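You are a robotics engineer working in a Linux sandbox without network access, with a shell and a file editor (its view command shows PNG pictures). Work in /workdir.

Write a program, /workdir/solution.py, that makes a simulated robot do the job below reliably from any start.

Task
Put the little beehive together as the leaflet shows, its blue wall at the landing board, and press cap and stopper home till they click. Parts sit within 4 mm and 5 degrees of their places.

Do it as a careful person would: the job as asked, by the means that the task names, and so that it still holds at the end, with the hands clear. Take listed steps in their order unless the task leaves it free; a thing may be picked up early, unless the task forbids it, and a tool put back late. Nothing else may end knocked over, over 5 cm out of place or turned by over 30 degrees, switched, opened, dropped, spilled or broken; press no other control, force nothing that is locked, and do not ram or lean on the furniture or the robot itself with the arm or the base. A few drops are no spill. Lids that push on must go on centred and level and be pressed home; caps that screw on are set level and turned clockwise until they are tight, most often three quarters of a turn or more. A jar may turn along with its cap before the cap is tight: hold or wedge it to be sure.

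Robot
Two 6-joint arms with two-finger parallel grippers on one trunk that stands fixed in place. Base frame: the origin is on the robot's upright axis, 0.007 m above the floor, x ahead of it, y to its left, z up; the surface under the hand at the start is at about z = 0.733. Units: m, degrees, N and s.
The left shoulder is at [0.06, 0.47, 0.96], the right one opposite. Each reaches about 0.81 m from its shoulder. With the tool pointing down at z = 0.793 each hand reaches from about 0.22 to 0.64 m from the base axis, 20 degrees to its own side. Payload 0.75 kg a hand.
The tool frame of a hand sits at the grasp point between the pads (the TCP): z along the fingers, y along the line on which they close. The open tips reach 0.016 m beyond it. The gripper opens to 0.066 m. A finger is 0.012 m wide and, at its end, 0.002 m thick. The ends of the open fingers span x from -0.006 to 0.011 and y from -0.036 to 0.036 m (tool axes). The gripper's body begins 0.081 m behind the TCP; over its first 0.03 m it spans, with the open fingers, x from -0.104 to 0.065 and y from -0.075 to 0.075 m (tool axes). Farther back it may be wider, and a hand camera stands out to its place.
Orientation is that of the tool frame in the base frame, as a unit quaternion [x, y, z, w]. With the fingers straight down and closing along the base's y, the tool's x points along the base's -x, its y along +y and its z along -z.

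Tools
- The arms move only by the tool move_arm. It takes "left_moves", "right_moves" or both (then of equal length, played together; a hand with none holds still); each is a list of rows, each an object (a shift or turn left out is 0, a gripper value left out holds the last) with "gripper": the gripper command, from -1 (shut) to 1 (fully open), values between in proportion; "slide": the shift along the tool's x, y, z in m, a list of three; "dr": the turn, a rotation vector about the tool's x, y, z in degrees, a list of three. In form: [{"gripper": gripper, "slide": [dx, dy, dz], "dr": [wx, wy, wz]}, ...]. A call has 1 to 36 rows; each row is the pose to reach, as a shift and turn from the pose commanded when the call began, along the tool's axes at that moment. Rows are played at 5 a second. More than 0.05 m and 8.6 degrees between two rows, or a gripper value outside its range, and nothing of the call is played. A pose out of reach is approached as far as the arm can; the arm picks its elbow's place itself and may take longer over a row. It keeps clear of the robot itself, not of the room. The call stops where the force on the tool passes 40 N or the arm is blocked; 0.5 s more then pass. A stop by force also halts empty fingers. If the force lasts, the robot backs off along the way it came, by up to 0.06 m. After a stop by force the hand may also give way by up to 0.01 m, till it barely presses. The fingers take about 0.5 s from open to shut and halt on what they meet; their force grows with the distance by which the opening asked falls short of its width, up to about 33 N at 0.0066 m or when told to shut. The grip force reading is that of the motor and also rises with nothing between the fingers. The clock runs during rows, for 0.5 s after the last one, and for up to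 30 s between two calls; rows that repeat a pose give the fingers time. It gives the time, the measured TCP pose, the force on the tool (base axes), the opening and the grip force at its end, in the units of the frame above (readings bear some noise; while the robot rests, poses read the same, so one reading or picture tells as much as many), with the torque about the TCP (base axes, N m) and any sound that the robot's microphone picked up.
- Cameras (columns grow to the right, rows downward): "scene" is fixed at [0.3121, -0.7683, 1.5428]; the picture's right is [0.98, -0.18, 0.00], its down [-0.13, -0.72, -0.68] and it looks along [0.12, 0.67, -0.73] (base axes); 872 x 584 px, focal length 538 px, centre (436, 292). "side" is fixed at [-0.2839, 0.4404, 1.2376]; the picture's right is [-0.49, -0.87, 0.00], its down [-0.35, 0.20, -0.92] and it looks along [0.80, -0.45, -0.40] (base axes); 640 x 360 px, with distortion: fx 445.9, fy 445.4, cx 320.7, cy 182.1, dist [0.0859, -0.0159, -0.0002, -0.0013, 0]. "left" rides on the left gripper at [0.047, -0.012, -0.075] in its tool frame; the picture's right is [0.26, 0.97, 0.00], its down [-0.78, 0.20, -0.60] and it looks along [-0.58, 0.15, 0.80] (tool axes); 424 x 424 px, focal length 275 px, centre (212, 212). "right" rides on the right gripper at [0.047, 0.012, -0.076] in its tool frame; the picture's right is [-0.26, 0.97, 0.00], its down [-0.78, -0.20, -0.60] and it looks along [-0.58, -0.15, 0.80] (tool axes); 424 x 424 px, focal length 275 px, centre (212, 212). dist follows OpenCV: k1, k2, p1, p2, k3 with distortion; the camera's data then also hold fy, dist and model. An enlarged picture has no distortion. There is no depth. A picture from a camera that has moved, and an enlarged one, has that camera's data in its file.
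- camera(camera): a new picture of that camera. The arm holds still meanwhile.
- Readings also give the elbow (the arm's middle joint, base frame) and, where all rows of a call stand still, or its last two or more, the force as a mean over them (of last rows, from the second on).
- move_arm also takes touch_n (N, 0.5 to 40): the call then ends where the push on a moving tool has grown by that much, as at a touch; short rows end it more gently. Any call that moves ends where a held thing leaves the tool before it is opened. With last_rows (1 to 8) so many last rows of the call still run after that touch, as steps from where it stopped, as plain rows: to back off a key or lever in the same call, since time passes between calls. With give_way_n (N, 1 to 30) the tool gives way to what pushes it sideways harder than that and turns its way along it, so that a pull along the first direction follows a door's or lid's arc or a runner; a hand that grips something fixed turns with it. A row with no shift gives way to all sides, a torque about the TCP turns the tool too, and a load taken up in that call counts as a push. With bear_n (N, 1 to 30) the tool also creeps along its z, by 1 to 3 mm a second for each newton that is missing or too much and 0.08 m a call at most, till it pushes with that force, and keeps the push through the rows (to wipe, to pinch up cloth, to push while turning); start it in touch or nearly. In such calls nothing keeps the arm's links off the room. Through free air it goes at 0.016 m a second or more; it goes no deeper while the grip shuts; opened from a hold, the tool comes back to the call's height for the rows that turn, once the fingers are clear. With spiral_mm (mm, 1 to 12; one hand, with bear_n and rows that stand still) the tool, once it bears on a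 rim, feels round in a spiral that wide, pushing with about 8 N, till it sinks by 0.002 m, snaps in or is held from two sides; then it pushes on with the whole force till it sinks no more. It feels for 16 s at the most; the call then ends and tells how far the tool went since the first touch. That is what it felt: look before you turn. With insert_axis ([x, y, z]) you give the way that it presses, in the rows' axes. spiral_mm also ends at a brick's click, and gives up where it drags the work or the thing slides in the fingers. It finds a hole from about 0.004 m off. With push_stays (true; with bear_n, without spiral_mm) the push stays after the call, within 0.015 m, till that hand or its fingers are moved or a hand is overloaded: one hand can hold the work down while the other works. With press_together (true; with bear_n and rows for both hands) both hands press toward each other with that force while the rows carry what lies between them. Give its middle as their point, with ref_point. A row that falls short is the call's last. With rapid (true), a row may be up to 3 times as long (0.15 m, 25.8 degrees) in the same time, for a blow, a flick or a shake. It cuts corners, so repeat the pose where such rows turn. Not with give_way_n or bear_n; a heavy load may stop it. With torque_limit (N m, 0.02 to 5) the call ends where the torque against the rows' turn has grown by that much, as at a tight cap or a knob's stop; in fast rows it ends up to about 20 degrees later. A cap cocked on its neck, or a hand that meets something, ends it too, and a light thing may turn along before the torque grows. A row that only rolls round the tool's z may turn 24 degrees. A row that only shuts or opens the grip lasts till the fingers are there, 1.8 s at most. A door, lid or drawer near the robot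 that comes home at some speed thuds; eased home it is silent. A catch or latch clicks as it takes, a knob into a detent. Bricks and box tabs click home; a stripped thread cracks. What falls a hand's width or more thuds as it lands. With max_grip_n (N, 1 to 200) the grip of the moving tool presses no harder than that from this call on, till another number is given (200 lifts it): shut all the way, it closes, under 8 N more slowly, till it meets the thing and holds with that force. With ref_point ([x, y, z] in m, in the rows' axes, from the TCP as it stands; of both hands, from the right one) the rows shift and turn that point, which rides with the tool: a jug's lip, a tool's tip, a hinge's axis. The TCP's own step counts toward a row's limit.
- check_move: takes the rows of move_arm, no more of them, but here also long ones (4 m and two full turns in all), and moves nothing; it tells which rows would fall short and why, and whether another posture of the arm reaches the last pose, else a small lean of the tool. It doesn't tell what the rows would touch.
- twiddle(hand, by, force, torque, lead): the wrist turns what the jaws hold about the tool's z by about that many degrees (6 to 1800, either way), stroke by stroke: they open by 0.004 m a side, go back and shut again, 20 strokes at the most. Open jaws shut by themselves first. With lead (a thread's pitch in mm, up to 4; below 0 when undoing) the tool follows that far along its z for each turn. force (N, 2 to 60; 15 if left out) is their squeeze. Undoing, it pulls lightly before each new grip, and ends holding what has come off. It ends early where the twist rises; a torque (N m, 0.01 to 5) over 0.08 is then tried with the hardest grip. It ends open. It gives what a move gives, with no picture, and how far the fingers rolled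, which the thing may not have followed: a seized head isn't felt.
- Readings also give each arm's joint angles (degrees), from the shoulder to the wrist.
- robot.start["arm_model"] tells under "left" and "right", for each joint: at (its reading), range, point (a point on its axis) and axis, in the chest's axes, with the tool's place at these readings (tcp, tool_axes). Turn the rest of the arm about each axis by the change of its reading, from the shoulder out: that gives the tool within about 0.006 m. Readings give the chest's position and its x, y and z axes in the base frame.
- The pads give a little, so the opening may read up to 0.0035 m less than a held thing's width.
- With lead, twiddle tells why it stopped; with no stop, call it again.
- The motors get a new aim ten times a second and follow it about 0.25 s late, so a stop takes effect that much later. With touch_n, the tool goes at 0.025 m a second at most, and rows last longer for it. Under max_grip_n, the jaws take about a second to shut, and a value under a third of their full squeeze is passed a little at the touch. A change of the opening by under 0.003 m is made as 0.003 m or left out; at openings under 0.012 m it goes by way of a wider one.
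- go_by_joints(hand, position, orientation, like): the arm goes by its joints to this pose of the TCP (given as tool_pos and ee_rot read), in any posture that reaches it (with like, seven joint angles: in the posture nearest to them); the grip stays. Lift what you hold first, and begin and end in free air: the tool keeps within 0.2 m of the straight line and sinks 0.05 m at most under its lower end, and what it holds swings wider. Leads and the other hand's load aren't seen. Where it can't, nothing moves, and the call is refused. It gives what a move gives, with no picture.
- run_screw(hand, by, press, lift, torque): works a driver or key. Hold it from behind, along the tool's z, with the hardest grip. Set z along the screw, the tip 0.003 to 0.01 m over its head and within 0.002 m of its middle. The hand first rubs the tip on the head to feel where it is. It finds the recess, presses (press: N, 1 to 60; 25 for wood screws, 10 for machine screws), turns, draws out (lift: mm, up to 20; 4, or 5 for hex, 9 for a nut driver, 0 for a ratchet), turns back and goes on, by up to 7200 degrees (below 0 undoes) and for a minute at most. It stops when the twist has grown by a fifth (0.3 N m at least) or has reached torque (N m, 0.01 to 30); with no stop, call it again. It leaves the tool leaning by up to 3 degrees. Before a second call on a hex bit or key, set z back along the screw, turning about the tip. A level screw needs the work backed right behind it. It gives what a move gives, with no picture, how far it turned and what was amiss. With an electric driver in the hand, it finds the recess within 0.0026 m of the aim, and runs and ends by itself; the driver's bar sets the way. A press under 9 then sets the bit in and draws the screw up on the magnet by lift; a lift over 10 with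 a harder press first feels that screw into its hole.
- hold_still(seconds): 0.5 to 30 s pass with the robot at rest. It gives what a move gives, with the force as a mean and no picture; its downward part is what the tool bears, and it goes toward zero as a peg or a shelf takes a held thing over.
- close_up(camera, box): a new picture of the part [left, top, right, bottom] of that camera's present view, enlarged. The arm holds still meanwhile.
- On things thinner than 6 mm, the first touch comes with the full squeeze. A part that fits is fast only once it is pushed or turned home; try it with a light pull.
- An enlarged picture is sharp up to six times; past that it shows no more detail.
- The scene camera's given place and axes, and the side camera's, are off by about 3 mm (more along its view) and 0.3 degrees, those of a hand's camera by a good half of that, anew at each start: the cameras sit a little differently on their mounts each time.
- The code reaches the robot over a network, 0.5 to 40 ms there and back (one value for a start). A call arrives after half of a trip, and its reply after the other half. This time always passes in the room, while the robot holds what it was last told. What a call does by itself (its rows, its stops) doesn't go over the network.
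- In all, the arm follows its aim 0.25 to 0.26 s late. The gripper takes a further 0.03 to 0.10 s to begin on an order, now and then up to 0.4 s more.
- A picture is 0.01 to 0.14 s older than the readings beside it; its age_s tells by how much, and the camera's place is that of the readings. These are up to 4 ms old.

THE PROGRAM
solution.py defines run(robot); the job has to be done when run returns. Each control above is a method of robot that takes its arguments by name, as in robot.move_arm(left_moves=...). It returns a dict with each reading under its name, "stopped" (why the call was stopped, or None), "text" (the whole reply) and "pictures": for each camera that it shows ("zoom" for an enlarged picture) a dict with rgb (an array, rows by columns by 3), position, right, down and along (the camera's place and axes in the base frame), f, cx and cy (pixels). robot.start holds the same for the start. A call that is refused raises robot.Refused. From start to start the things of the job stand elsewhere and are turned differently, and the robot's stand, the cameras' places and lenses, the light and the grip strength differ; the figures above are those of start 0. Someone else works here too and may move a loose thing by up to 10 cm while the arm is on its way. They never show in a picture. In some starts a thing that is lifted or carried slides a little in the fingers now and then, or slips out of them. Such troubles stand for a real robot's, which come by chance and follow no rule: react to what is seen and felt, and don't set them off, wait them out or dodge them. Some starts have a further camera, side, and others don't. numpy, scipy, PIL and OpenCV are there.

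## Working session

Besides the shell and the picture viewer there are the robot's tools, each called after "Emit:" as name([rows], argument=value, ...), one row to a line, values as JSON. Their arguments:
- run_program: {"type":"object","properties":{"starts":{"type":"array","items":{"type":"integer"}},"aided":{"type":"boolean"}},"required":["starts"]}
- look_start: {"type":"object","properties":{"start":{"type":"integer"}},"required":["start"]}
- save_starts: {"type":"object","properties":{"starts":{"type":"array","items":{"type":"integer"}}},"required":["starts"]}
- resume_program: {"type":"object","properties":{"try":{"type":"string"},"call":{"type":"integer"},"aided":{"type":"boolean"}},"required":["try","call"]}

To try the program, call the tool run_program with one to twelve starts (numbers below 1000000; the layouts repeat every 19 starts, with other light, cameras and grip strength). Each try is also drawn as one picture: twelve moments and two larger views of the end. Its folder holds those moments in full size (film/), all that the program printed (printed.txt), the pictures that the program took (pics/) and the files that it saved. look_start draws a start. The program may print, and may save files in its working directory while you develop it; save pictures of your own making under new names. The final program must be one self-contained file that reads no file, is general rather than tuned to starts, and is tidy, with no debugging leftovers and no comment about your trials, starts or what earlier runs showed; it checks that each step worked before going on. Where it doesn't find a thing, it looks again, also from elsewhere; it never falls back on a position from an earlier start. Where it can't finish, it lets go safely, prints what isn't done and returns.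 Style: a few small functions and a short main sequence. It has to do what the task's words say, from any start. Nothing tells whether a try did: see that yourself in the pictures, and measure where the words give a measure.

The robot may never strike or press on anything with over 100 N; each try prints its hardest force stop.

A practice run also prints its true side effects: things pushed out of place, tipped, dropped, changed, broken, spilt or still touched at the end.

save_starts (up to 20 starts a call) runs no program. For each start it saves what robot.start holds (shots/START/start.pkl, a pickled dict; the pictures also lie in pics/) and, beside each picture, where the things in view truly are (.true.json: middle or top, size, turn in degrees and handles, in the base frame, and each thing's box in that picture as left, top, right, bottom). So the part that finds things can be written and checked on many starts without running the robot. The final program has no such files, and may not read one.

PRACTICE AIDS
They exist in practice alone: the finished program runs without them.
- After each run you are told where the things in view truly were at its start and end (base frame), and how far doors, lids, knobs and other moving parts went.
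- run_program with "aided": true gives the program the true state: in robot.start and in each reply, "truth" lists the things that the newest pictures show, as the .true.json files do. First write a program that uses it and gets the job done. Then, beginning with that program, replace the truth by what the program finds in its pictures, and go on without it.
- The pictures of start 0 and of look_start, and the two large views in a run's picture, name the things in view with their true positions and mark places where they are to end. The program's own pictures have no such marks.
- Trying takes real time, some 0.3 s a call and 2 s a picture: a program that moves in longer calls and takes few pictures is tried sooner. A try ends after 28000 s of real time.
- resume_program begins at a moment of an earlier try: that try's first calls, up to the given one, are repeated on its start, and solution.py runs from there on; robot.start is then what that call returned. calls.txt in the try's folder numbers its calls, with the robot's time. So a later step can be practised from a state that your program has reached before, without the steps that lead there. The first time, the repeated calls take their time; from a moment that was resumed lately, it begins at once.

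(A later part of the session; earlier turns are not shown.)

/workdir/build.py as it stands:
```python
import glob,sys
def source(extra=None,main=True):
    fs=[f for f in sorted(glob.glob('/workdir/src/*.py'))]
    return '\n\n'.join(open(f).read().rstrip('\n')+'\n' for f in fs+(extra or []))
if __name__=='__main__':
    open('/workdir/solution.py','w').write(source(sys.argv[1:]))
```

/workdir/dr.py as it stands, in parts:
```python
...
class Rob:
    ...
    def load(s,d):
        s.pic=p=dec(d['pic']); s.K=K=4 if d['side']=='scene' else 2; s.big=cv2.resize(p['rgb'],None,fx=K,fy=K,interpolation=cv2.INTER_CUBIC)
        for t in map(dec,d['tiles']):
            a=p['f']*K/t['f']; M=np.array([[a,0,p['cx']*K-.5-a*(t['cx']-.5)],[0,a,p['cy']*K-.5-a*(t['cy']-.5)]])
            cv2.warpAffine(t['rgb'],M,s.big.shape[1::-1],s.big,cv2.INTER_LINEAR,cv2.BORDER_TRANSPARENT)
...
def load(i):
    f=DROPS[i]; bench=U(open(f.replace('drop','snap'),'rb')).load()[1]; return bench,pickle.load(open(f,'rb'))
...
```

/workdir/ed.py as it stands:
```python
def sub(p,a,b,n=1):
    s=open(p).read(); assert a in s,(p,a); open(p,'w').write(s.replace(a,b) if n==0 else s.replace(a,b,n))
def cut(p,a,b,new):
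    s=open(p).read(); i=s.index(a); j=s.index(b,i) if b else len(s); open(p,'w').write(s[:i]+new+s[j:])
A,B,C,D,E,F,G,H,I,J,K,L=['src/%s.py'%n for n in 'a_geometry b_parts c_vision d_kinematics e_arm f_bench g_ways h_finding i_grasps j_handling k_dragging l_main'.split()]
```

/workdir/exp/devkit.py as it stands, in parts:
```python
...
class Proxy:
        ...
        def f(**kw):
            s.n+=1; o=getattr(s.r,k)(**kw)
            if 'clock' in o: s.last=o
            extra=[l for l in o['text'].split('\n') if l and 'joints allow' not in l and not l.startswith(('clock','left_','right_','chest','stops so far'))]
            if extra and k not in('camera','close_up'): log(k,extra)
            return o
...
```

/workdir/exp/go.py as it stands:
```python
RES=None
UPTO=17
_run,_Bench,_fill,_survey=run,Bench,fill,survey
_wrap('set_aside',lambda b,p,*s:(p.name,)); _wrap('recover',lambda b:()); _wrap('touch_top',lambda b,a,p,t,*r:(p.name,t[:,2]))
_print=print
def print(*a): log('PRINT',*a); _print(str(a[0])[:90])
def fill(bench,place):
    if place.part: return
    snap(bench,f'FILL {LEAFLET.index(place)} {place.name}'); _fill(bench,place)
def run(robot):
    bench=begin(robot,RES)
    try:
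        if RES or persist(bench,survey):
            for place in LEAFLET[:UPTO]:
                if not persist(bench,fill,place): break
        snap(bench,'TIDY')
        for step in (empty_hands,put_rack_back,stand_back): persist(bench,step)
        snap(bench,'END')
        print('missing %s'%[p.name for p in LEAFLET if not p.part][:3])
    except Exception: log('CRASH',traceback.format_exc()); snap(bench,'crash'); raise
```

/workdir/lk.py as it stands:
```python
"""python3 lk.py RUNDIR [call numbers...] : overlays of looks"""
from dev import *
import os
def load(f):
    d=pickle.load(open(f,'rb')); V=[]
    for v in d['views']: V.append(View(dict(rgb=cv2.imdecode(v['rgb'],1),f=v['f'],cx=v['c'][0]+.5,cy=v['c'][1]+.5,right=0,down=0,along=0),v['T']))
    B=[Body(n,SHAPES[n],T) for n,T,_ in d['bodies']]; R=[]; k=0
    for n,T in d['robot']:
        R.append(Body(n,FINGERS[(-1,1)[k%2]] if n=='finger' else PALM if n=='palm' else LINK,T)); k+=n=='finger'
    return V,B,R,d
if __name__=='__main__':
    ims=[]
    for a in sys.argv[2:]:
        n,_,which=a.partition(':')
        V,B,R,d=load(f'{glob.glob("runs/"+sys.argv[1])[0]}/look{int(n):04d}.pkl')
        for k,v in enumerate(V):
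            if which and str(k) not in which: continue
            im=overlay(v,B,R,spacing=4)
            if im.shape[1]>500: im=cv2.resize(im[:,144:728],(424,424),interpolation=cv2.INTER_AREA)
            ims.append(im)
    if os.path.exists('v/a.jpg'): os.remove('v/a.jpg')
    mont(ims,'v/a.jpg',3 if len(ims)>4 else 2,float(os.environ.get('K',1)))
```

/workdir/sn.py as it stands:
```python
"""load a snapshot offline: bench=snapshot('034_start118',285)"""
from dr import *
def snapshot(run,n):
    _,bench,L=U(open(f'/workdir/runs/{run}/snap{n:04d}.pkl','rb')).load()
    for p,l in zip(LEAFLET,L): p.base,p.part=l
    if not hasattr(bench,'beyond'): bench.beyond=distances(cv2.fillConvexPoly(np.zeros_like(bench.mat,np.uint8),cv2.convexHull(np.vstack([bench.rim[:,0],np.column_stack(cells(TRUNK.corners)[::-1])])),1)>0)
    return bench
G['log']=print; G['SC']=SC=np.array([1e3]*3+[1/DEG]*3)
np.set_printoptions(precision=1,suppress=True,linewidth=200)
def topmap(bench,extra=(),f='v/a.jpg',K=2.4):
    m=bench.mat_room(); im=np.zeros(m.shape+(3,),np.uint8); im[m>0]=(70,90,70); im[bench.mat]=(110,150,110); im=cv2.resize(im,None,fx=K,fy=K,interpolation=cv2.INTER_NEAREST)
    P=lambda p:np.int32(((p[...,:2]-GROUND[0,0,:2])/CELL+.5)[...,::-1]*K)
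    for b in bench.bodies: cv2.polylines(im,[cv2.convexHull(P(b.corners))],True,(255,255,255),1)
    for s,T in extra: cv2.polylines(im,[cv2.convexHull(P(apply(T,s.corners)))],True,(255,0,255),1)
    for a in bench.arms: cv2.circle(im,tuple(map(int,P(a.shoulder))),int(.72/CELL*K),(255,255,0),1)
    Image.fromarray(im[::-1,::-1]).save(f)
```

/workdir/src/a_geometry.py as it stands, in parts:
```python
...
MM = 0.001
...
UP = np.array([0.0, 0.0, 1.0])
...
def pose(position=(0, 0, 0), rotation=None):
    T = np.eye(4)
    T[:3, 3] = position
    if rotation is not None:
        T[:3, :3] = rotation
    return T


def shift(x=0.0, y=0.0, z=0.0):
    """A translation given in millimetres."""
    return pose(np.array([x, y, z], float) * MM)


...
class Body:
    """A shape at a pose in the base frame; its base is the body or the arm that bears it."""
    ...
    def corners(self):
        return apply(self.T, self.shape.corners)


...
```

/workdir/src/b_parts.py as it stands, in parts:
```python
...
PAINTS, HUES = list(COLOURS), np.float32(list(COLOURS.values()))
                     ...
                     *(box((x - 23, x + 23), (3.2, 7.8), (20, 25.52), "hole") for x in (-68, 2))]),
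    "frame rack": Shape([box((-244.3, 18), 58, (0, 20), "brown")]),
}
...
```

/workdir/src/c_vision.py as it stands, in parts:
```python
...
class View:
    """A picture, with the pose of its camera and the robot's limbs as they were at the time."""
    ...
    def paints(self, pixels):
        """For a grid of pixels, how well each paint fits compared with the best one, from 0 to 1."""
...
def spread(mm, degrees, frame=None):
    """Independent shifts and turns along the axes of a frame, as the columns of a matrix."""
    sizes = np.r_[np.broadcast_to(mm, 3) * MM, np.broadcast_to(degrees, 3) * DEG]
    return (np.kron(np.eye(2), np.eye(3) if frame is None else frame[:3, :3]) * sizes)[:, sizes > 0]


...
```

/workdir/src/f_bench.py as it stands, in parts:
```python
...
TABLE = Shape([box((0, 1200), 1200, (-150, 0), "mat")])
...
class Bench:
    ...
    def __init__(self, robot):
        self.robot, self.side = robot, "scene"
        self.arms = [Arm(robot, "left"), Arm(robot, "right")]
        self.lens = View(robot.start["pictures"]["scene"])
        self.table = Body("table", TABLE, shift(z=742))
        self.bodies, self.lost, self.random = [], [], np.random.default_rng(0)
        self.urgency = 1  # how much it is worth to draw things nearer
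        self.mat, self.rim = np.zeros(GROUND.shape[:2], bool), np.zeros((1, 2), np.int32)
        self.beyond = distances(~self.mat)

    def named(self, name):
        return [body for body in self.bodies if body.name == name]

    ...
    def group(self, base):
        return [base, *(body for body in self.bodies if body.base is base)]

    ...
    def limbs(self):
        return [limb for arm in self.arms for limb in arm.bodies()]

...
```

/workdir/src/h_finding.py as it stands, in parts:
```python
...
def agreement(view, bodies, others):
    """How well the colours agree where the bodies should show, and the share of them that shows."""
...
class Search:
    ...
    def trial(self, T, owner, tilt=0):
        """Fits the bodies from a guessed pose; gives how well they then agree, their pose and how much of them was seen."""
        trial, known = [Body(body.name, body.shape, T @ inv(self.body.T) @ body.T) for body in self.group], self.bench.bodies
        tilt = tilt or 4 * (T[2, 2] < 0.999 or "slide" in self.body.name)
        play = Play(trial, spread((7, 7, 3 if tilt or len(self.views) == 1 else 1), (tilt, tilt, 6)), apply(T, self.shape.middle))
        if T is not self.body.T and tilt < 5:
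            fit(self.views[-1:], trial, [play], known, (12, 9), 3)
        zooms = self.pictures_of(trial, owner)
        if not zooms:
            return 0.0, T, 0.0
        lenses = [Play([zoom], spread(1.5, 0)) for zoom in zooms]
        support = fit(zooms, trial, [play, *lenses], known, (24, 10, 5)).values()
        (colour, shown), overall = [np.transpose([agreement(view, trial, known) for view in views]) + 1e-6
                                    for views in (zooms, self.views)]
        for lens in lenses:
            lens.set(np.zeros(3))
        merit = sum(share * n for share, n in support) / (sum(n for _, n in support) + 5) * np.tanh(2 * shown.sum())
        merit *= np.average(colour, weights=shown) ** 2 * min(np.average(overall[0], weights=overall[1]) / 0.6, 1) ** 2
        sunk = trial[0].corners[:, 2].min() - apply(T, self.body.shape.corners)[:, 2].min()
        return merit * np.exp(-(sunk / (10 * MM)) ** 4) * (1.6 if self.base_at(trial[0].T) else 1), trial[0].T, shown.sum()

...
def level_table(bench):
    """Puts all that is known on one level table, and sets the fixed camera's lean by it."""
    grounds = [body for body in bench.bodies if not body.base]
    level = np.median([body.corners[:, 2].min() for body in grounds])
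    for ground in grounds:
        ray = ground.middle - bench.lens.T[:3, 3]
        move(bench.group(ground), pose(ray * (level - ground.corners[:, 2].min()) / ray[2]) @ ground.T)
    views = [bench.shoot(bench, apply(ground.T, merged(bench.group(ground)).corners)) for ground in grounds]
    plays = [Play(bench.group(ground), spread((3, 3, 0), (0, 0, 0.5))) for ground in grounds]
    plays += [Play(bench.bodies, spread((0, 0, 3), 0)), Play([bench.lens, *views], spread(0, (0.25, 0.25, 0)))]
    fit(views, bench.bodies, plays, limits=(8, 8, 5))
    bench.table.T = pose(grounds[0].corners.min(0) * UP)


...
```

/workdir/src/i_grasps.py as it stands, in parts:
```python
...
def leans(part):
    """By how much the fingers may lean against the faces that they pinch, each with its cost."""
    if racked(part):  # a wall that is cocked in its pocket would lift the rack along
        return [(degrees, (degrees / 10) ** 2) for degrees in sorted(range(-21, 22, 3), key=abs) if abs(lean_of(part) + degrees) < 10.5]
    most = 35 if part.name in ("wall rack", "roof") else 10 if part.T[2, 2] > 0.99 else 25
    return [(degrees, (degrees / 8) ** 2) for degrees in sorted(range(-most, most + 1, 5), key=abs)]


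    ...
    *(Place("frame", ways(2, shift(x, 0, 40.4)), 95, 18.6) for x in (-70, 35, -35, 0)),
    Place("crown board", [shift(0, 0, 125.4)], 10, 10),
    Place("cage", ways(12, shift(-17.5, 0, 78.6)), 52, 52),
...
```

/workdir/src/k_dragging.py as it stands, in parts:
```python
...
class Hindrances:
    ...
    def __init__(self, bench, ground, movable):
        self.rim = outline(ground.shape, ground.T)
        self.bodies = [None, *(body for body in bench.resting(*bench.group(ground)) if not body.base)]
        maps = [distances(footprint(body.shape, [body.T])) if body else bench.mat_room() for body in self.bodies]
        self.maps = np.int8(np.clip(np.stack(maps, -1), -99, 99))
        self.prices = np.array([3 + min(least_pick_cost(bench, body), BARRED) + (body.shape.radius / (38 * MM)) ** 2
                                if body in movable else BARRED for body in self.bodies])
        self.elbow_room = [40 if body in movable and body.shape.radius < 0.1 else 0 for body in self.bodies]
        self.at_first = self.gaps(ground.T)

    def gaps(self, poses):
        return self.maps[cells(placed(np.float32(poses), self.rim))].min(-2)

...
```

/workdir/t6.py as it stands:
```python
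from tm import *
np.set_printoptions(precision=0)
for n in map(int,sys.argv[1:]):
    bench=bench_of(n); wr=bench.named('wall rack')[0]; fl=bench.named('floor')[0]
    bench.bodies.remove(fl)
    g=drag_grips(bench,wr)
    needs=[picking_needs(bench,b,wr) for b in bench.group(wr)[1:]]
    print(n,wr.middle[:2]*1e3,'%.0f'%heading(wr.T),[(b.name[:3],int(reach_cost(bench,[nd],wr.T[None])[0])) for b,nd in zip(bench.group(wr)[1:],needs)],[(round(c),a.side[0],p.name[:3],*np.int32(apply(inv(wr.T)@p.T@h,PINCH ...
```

```bash
cd /workdir && ls runs/040_start142/pics | sed -n 7,30p | tr '\n' ' '; cat runs/040_start142/pics/005_zoom.json | head -c 600; cat > /tmp/e.py <<'EOF'
from sn import *
import json
np.set_printoptions(precision=2)
def pic(f):
    j=json.load(open(f[:-3]+'json')); j['rgb']=np.array(Image.open(f).convert('RGB')); return j
bench=snapshot('040_start142',106)
v=View(pic('runs/040_start142/pics/004_scene.png'),None,bench.limbs())
px=np.mgrid[:v.size[0],:v.size[1]].T; P=v.paints(px)
im=np.dstack([P[...,1],P[...,0],P[...,PAINTS.index('zinc')]]); Image.fromarray(np.uint8(im*255)).save('v/a.jpg')
for n in ('floor','roof','wall rack','frame rack','crown board'):
    g=bench.group(bench.named(n)[0]); print(n,agreement(v,g,[b for b in bench.bodies if b not in g]))
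EOF
export OMP_NUM_THREADS=1 OPENBLAS_NUM_THREADS=1; PYTHONPATH=$PYTHONPATH:/workdir python3 /tmp/e.py 2>&1 | grep -v Warn
```

```text
000_side.json 000_side.png 004_scene.json 004_scene.png 005_zoom.json 005_zoom.png 006_zoom.json 006_zoom.png 007_zoom.json 007_zoom.png 008_zoom.json 008_zoom.png 009_zoom.json 009_zoom.png 010_zoom.json 010_zoom.png 011_zoom.json 011_zoom.png 012_zoom.json 012_zoom.png 013_zoom.json 013_zoom.png 015_zoom.json 015_zoom.png {"position": [0.0057, 0.513, 1.9823], "right": [-0.795, -0.6066, 0.0], "down": [-0.5049, 0.6618, -0.5542], "along": [0.3362, -0.4406, -0.8324], "f": 1630.7, "cx": 396.4, "cy": 384.5, "age_s": 0.107}floor (np.float64(0.9352390570041937), np.float64(0.8149857954545454))
roof (np.float64(0.9783730993043316), np.float64(0.8132102272727272))
wall rack (np.float64(0.7394728729690331), np.float64(0.9747869318181818))
frame rack (np.float64(0.7028351641715841), np.float64(0.6622869318181818))
crown board (np.float64(0.8726614833356865), np.float64(0.4367897727272727))
```

```bash
cd /workdir && cat t7.py | head -30; python3 - <<'EOF'
import json,glob,numpy as np
z=[];cz=[]
for f in glob.glob('/workdir/shots/*/pics/*scene.true.json')+glob.glob('/workdir/shots/*/*scene.true.json'):
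    j=json.load(open(f)); T=j if isinstance(j,list) else j.get('things',j)
    z+=[t['centre'][2] for t in T if t['name']=='hive floor']
print(len(z),np.percentile(z,[0,5,50,95,100]))
EOF
for r in runs/03[456]_start* runs/040_start*; do echo -n "${r: -3} "; grep -m5 "find .* scene" $r/log.txt | sed 's/.*scene \(False\|True\) \([0-9.]*\) \[.* \([0-9.]*\) *\].*/\2@\3/' | tr '\n' ' '; echo; done
```

```text
"""offline survey"""
from rp import *
_g=Search.go_on; Body.merit=0; Body.k=0
def g(s,*a): r=_g(s,*a); s.body.merit=s.merit; s.body.k+=1; return r
Search.go_on=g
for n in map(int,sys.argv[1:]):
    if not glob.glob(f'runs/*_start{95+n}/data.pkl'): continue
    r=Replay(n); bench=Bench(r); TR=r.truth(); t=time.time()
    survey(bench); o=[]; fl=bench.named('floor')[0]
    d=np.mean([bench.named(k)[0].middle-TR[k].middle for k in('floor','roof','crown board','frame rack')],0)
    for b in TR.values(): b.T=pose(d)@b.T
    for b in bench.bodies:
        if not b.merit: continue
        e=err(b,TR[b.name]) if b.name not in('cap','stopper','holder') else (0,0)
        o.append('%s %d'%(b.name[:3]+'*'*bool(b.base)+str(b.k)*(b.k>2),100*b.merit)+(' (%.0fmm %.0fd)'%e if e[0]>4 or e[1]>3 else ''))
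    print(n,'%.0fs'%(time.time()-t),r.shots,np.int32(d/MM),*[np.int32((a.shoulder-a.origin-d)/MM) for a in bench.arms],'|'.join(o),[g[0].name for g in bench.lost])
    pickle.dump(([(b.name,b.T,b.base and bench.bodies.index(b.base)) for b in bench.bodies],bench.mat,bench.table.T,bench.lens.T,[a.errors for a in bench.arms]),open(f'v/sv{n}.pkl','wb'))
95 [0.798  0.798  0.807  0.8163 0.817 ]
115 0.38@799.9 0.25@766.5 0.25@ 0.18@ 0.13@ 
116 0.27@811.1 0.37@779.2 0.32@757.9 0.25@749.7 0.01@ 
117 0.13@804.3 0.01@775.8 0.02@753.4 0.30@745.8 0.28@744.2 
118 0.27@ 0.29@ 0.35@760.3 0.21@759.9 0.00@751.5 
119 0.38@809.2 0.46@774.8 0.00@753.6 0.38@751.4 0.21@751.1 
120 0.32@808.5 0.49@774.8 0.09@750.2 0.00@ 0.00@ 
121 0.34@803.9 0.45@770.7 0.47@747.9 0.20@ 0.16@745.1 
122 0.43@806.9 0.44@772.2 0.48@748.8 0.38@748.1 0.37@748.2 
123 0.31@812.3 0.53@778.5 0.50@753.6 0.34@ 0.43@753.6 
124 0.39@810.8 0.47@776.7 0.46@752.4 0.45@751.9 0.20@751.5 
125 0.30@806.1 0.37@772.1 0.23@ 0.31@748.3 0.16@748.7 
126 0.24@799.4 0.53@ 0.05@750.4 0.00@ 0.00@ 
127 0.26@803.7 0.36@768.8 0.29@745.5 0.25@744.9 0.01@752.5 
129 0.34@ 0.50@781.3 0.48@757.7 0.42@ 0.31@756.2 
130 0.34@820.1 0.36@ 0.47@758.6 0.36@757.6 0.31@757.2 
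131 0.36@805.8 0.00@774.7 0.00@753.3 0.17@748.6 0.19@ 
132 0.01@810.2 0.00@33.6 0.03@753.8 0.34@754.7 0.24@754.1 
133 0.28@806.1 0.43@772.3 0.33@749.7 0.00@751.4 0.00@752.5 
134 0.31@814.5 0.50@778.3 0.54@754.7 0.00@ 0.00@ 
135 0.43@806.3 0.49@771.7 0.50@748.6 0.37@747.4 0.35@747.8 
136 0.14@810.4 0.39@768.5 0.00@11.4 0.00@ 0.00@ 
137 0.33@813.4 0.54@ 0.44@ 0.41@754.3 0.28@754.2 
138 0.24@806.5 0.29@769.4 0.23@746.2 0.00@745.9 0.01@ 
139 0.24@796.3 0.25@ 0.20@744.6 0.07@740.4 0.00@752.9 
140 0.28@808.9 0.44@774.1 0.31@750.4 0.27@749.3 0.17@746.8 
141 0.33@ 0.40@772.4 0.36@750.5 0.29@747.3 0.01@752.7 
142 0.05@807.8 0.04@775.1 0.05@752.2 0.01@738.5 0.07@743.9 
```

```bash
cd /workdir && cat > /tmp/e.py <<'EOF'
from ed import *
sub(F,'''        self.table = Body("table", TABLE, shift(z=742))
''','''        self.table, self.level_doubt = Body("table", TABLE, shift(z=740)), 7
''')
sub(H,"spread((7, 7, 3 if tilt or len(self.views) == 1 else 1), (tilt, tilt, 6))","spread((7, 7, doubt if tilt or len(self.views) == 1 else 1), (tilt, tilt, 6))")
sub(H,'''        tilt = tilt or 4 * (T[2, 2] < 0.999 or "slide" in self.body.name)
''','''        tilt, doubt = tilt or 4 * (T[2, 2] < 0.999 or "slide" in self.body.name), self.bench.level_doubt
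''')
sub(H,"(sunk / (10 * MM)) ** 4","(sunk / (3.4 * doubt * MM)) ** 4")
sub(H,'''    level = np.median([body.corners[:, 2].min() for body in grounds])
''','''    level = np.median([body.corners[:, 2].min() for body in grounds for _ in range(1 + int(body.shape.radius / 0.02))])
''')
sub(H,'''    bench.table.T = pose(grounds[0].corners.min(0) * UP)
''','''    bench.table.T, bench.level_doubt = pose(grounds[0].corners.min(0) * UP), 3
''')
EOF
PYTHONPATH=$PYTHONPATH:/workdir python3 /tmp/e.py; python3 build.py exp/devkit.py exp/go.py; cat dev.py | head -12; mkdir -p v/svbak; cp v/sv*.pkl v/svbak/; sed 's/r=Replay(n); bench=Bench(r);/r=Replay(n); bench=Bench(r); bench.table.T=shift(z=float(os.environ["Z"]));/; /pickle.dump/d; s/^from rp import \*/from rp import *\nimport os/' t7.py > t21.py; export OMP_NUM_THREADS=1 OPENBLAS_NUM_THREADS=1; (Z=755 python3 t21.py 0 3 6 > /tmp/a.txt 2>&1 &  Z=725 python3 t21.py 0 3 6 > /tmp/b.txt 2>&1; wait); cat /tmp/a.txt /tmp/b.txt
```

```text
import glob,json,pickle,time,sys
for _f in sorted(glob.glob('/workdir/src/*.py')): exec(compile(open(_f).read(),_f,'exec'))
from PIL import Image
from mont import mont
from tr import things
np.set_printoptions(precision=2,suppress=True,linewidth=200)
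def loadpic(f):
    f=f.replace('.png','');p=json.load(open(f+'.json'));p['rgb']=np.array(Image.open(f+'.png').convert('RGB'));return p
def overlay(view,bodies,others=(),k=1,spacing=3):
    im=cv2.resize(view.rgb,None,fx=k,fy=k,interpolation=cv2.INTER_CUBIC)
    px=visible_edges(view,bodies,others,spacing)[1]
    for p in (px+0.5)*k-0.5: cv2.circle(im,(int(p[0]*16),int(p[1]*16)),8,(255,0,255),-1,cv2.LINE_AA,4)
Traceback (most recent call last):
  File "/workdir/t21.py", line 10, in <module>
    survey(bench); o=[]; fl=bench.named('floor')[0]
    ~~~~~~^^^^^^^
  File "/workdir/src/h_finding.py", line 365, in survey
    park(bench, arm)
    ~~~~^^^^^^^^^^^^
  File "/workdir/src/g_ways.py", line 69, in park
    travel(bench, arm, forward(arm.shoulder, posture)[0])
    ~~~~~~^^^^^^^^^^^^^^^^^^^^^^^^^^^^^^^^^^^^^^^^^^^^^^^
  File "/workdir/src/g_ways.py", line 62, in travel
    arm.follow(np.vstack([joint_way(arm, a, b) for a, b in zip(stations, stations[1:])]), gap)
    ~~~~~~~~~~^^^^^^^^^^^^^^^^^^^^^^^^^^^^^^^^^^^^^^^^^^^^^^^^^^^^^^^^^^^^^^^^^^^^^^^^^^^^^^^^
  File "/workdir/src/e_arm.py", line 125, in follow
    self.send(aims[1:], gap)
    ~~~~~~~~~^^^^^^^^^^^^^^^
  File "/workdir/src/e_arm.py", line 105, in send
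    reply = self.robot.move_arm(**{self.side + "_moves": rows})
            ^^^^^^^^^^^^^^^^^^^
AttributeError: 'Replay' object has no attribute 'move_arm'
Traceback (most recent call last):
  File "/workdir/t21.py", line 10, in <module>
    survey(bench); o=[]; fl=bench.named('floor')[0]
    ~~~~~~^^^^^^^
  File "/workdir/src/h_finding.py", line 365, in survey
    park(bench, arm)
    ~~~~^^^^^^^^^^^^
  File "/workdir/src/g_ways.py", line 69, in park
    travel(bench, arm, forward(arm.shoulder, posture)[0])
    ~~~~~~^^^^^^^^^^^^^^^^^^^^^^^^^^^^^^^^^^^^^^^^^^^^^^^
  File "/workdir/src/g_ways.py", line 62, in travel
    arm.follow(np.vstack([joint_way(arm, a, b) for a, b in zip(stations, stations[1:])]), gap)
    ~~~~~~~~~~^^^^^^^^^^^^^^^^^^^^^^^^^^^^^^^^^^^^^^^^^^^^^^^^^^^^^^^^^^^^^^^^^^^^^^^^^^^^^^^^
  File "/workdir/src/e_arm.py", line 125, in follow
    self.send(aims[1:], gap)
    ~~~~~~~~~^^^^^^^^^^^^^^^
  File "/workdir/src/e_arm.py", line 105, in send
    reply = self.robot.move_arm(**{self.side + "_moves": rows})
            ^^^^^^^^^^^^^^^^^^^
AttributeError: 'Replay' object has no attribute 'move_arm'
```

```bash
cd /workdir && cat rp.py
```

```text
"""offline replay of survey data"""
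from dev import *
import dev,os
G=dev.__dict__; LAY=pickle.load(open('/workdir/v/lay.pkl','rb'))
dec=lambda p:{**p,'rgb':cv2.imdecode(p['rgb'],1)}
class Replay:
    def __init__(s,n):
        s.start,s.D=pickle.load(open(glob.glob(f'/workdir/runs/*_start{95+n}/data.pkl')[0],'rb')); s.start['pictures']={k:dec(p) for k,p in s.start['pictures'].items()}; s.n=n; s.shots=0
    def goto(s,bench,k):
        d=s.D[k]; s.k=k
        for a in bench.arms: a.note(d['reading'])
        s.pic=p=dec(d['pic']); s.K=K=4 if d['side']=='scene' else 3; s.big=cv2.resize(p['rgb'],None,fx=K,fy=K,interpolation=cv2.INTER_CUBIC)
        for t in map(dec,d['tiles']):
            a=p['f']*K/t['f']; M=np.array([[a,0,p['cx']*K-.5-a*(t['cx']-.5)],[0,a,p['cy']*K-.5-a*(t['cy']-.5)]])
            cv2.warpAffine(t['rgb'],M,s.big.shape[1::-1],s.big,cv2.INTER_LINEAR,cv2.BORDER_TRANSPARENT)
        return {'scene':bench,'left':bench.arms[0],'right':bench.arms[1]}[d['side']]
    def camera(s,camera): return dict(pictures={camera:s.pic})
    def close_up(s,camera,box):
        p=s.pic; h,w=p['rgb'].shape[:2]; l,t,r,b=box; z=min(w/(r-l),h/(b-t)); s.shots+=1
        im=cv2.resize(s.big[t*s.K:b*s.K,l*s.K:r*s.K],None,fx=z/s.K,fy=z/s.K,interpolation=cv2.INTER_AREA if z<s.K else cv2.INTER_CUBIC)
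        return dict(pictures={'zoom':{**p,'rgb':im,'f':p['f']*z,'cx':(p['cx']-l)*z,'cy':(p['cy']-t)*z}})
    def truth(s):
        B={b.name:b for b in truebodies(s.start['truth'],True)}
        for k,T in LAY[s.n].items(): B[k]=Body(k,SHAPES[k],T)
        return B
def outl(bench):
    for k in range(1,7): yield bench.robot.goto(bench,k)
G['outlooks']=outl
if 't7' in sys.argv[0]: G['park']=lambda b,a:b.robot.goto(b,0)
SYM={'roof':2,'feeder':2,'holder':2,'cage':0,'stopper':0,'cap':0}
def err(b,t):
    k=SYM.get(b.name,1); d=np.linalg.norm(b.middle-t.middle)/MM
    return d,(np.arccos(np.clip(b.T[:3,2]@t.T[:3,2],-1,1))/DEG if k==0 else min(apart(b.T@turn('z',360*j/k),t.T)[1] for j in range(k)))
```

```bash
cd /workdir && mv t21.py t7z.py; sed -i 's/\[g\[0\].name for g in bench.lost\])/[g[0].name for g in bench.lost],"z",np.int32([(x.corners[:,2].min()-bench.table.T[2,3])*1e3 for x in bench.bodies if not x.base]),bench.table.T[2,3])/' t7z.py; export OMP_NUM_THREADS=1 OPENBLAS_NUM_THREADS=1; (Z=757 python3 t7z.py 0 3 6 > /tmp/a.txt 2>&1 &  Z=723 python3 t7z.py 0 3 6 > /tmp/b.txt 2>&1; wait); cat /tmp/a.txt /tmp/b.txt
```

```text
0 36s 77 [-4 -1  1] [ 0  3 -4] [ 4 -5  0] flo 33|roo 53|cro 56|gre 39|yel3 24|sto3 26|hol4 46|cap4 25|wal5 28|fra5 29|fee*5 32|cag6 33 [] z [0 0 0 2 0 0 0 1 0 0 0] 0.7497808678008859
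3 36s 98 [ 4 -2 -2] [-6  2  0] [0 0 2] flo 36|roo 46|cro 48|wal 30|hol 41|yel3 33 (4mm 1d)|cag3 39|sto3 24|fra4 27|fee4 32|gre*7 23|cap7 15 [] z [ 0  0  0  0  1  3  0  0  0 -1  0] 0.7370425111146606
6 27s 75 [0 2 0] [2 0 0] [-8  0 -2] flo 38|roo 55|cro 53|wal 38|hol 38|yel 42|cag 47|gre3 41|sto3 31|fra4 47|fee*4 65|cap4 24 [] z [ 0  0  0  0  1  2  0 -1  0  0  0] 0.7440732116214608
0 42s 94 [-4 -1  1] [ 0  3 -5] [ 4 -5  1] flo 33|roo 53|cro 56|hol3 27|gre3 35 (1mm 5d)|sto3 26|cap3 24|wal5 28|fra5 29|fee*5 31|cag6 33|yel7 24 [] z [ 0  0  0  0 -1  0  0  0  0  0 -2] 0.7499949587789325
3 37s 98 [ 3 -3 -2] [-6  3  0] [ 0 -1  4] flo 36|roo 46|cro 48|wal 30|cag3 39|sto3 24|fra4 27|hol4 28|fee4 32|yel4 31|gre*7 21|cap7 16 [] z [ 0  0  0  0  0  0  0  3 -1  0  0] 0.7371624638393431
6 33s 97 [1 3 0] [1 0 0] [-8  0 -2] flo 39|roo 55|cro 53|wal 38|hol 36|yel 41|cag3 54|sto3 31|fra4 46|fee*4 67|cap4 24|gre7 31 [] z [0 0 0 0 0 1 0 0 0 0 0] 0.7438343015865012
```

```bash
cd /workdir; W=170 ./lq 040_start141 100 345; grep "find\|glance" runs/040_start141/log.txt | awk '{n=substr($1,2)+0} n>240' | sed 's/  */ /g; s/ cpu.*//' | head; python3 lk.py 040_start141 248:01 299:01 235:0 246:2
```

```text
[105 169] SNAP FILL 0 white wall
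[105 179] drag plan wall rack merit 3.9 from 50.2 [-26. -7.4 13.2] 3 of 3 try 0 68453 []
[105 183] drag plan floor merit 19.6 from 556.5 [-123.9 -332. 9.9] 26 of 26 try 0 59589 ['roof', 'crown board']
[105 183] SET_ASIDE crown board
[108 190] PINCH right crown board lean 0
[138 218] SET_ASIDE roof
[140 221] PINCH right roof lean 0
[174 260] PINCH right floor lean 0
[190 278] hauled [-0.6 -3.2 -0. ] read [8.6 7.3 0.1] gap 27.5 short [ 3.8 -1.6 3.3 0.1 -0.8 -0.5]
[198 290] stage [ -4.3 -22.9 4.8] went [-10.3 -20. 5.6] footing 0.115 crept [ 0.1 -2.4 -3.1]
[199 294] hauled [-1.3 -3.3 -0. ] read [ 9.6 5.6 -2.6] gap 27.5 short [ 1.9 1.7 2.6 0.4 -0.6 -0.5]
[207 304] stage [-16.4 -40.9 2.9] went [-22.1 -41.8 4.9] footing 0.115 crept [ 0.1 -2.7 -2.8]
[208 308] hauled [-0.2 -3.3 -0. ] read [ 5.9 3.8 -1.3] gap 27.5 short [-0.2 3.2 2.2 0. -0.1 0.1]
[216 316] stage [ -2.2 -36.4 6.3] went [ -4.5 -39.3 7.5] footing 0.115 crept [ 0.1 -2.6 -2.1]
[225 327] DRAGGED [ 87.8 230.1 -0.6 0. 0. 8.1]
[225 331] drag plan floor merit 19.0 from 239.5 [ -93.1 -232. -9.4] 19 of 19 try 0 67813 []
[225 331] PINCH right floor lean 0
[238 349] hauled [-0.1 -3.5 -0. ] read [-11.7 1.5 -2.9] gap 27.5 short [ 1.2 -0.1 1.1 0.3 -0.1 -0.9]
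[248 362] look cage 0.12/177 moved [-6.2 7. -0.1 0. 0. 0. ] 2 views all 0.34
[248 362] PRINT the cage is not where it was
[248 362] RECOVER
[259 375] look cage 0.09/292 moved [-2.6 0.2 -0.2 0. 0. -0.1] right [ 0.3 -0.6 -0.1 0.1 0.1 0. ] 3 views all 0.34
[277 419] SNAP FILL 0 white wall
[277 427] drag plan wall rack merit 3.9 from 51.0 [-29. -4.8 12.5] 3 of 3 try 0 67759 []
[277 432] drag plan floor merit 18.5 from 215.8 [ -91.9 -181.3 -21.9] 16 of 16 try 0 65340 []
[277 433] PINCH right floor lean 0
[290 458] hauled [-0.3 -3.6 -0. ] read [7.3 4.6 2.6] gap 27.9 short [ 1.3 -4.1 2.3 0.2 -0.6 -0.8]
[299 468] look cage 0.09/208 moved [ 20.8 9.4 6.8 7.5 -15.7 -16.8] 2 views all 0.31
[299 468] PRINT the cage is not where it was
[299 468] RECOVER
[310 480] SNAP FILL 0 white wall
[310 488] drag plan wall rack merit 4.1 from 50.9 [-27.1 -5.6 12.8] 3 of 3 try 0 67350 []
[310 490] drag plan floor merit 18.3 from 93.5 [ -82.3 -124.9 -27.1] 13 of 13 try 0 68216 []
[310 491] PINCH right floor lean 0
[323 511] hauled [-0.6 -3.5 -0. ] read [ 3.4 4.1 -2.5] gap 27.9 short [-0.6 -4.2 0.9 0.3 0.2 -0.8]
[330 518] stage [-10.2 -55.8 -2.8] went [-12.8 -54.7 -1.1] footing 0.115 crept [ 0.1 -1.3 -0.9]
[331 521] hauled [-2. -2.4 -0. ] read [12.8 1.4 0.2] gap 27.9 short [ 1.5 1.7 1.4 -0.1 -0.1 1.1]
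[339 529] stage [-20. -24.2 -8.5] went [-17.9 -26.5 -9.7] footing 0.115 crept [-0. -2.2 -1.3]
[340 533] hauled [-2.4 -1.8 -0. ] read [12.6 -0.1 -2. ] gap 27.9 short [ 1.2 2.1 1.7 -0.2 -0.5 0.8]
[260 376] glance scene 
[264 382] find cage scene False 0.19 [ 473.1 -187.4 749.1] 7 tilt 80
[266 387] glance right [-0.4 0.8 0.1 -0.1 -0. 0.1]
[271 399] find cage right False 0.39 [ 467.3 -179.4 765.7] -18 tilt 52
[274 408] glance right [-1.4 1.4 -0.3 0.1 0.1 0.1]
[277 419] find cage right True 0.46 [ 467.1 -179.7 765. ] -31 tilt 52
```

View /workdir/v/a.jpg

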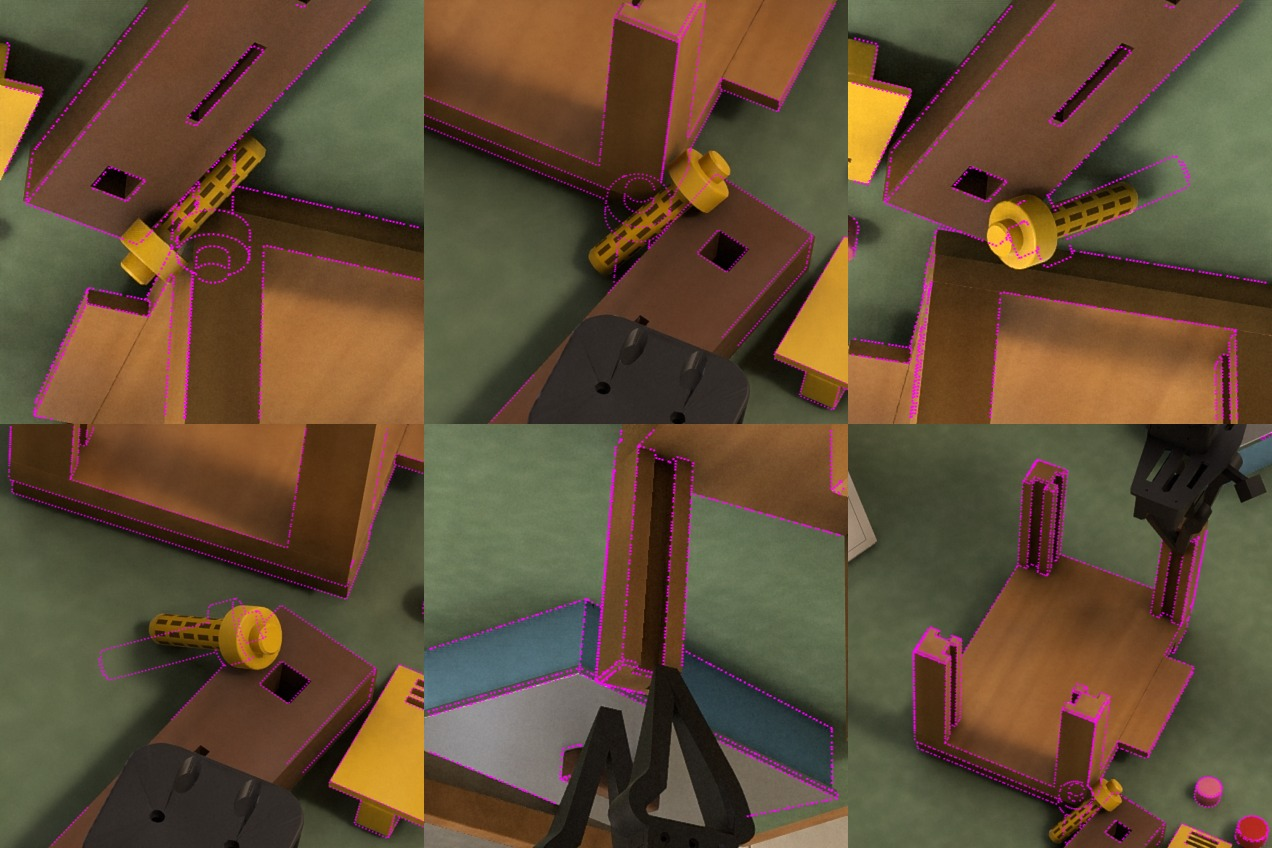

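```bash
cd /workdir && cat > /tmp/e.py <<'EOF'
from ed import *
sub(K,"self.at_first = self.gaps(ground.T)","self.at_first = np.maximum(self.gaps(ground.T), np.where(self.prices < 8, 14, -99))")
EOF
PYTHONPATH=$PYTHONPATH:/workdir python3 /tmp/e.py; ./mk 2 5
```

```text
missing []
missing []
```

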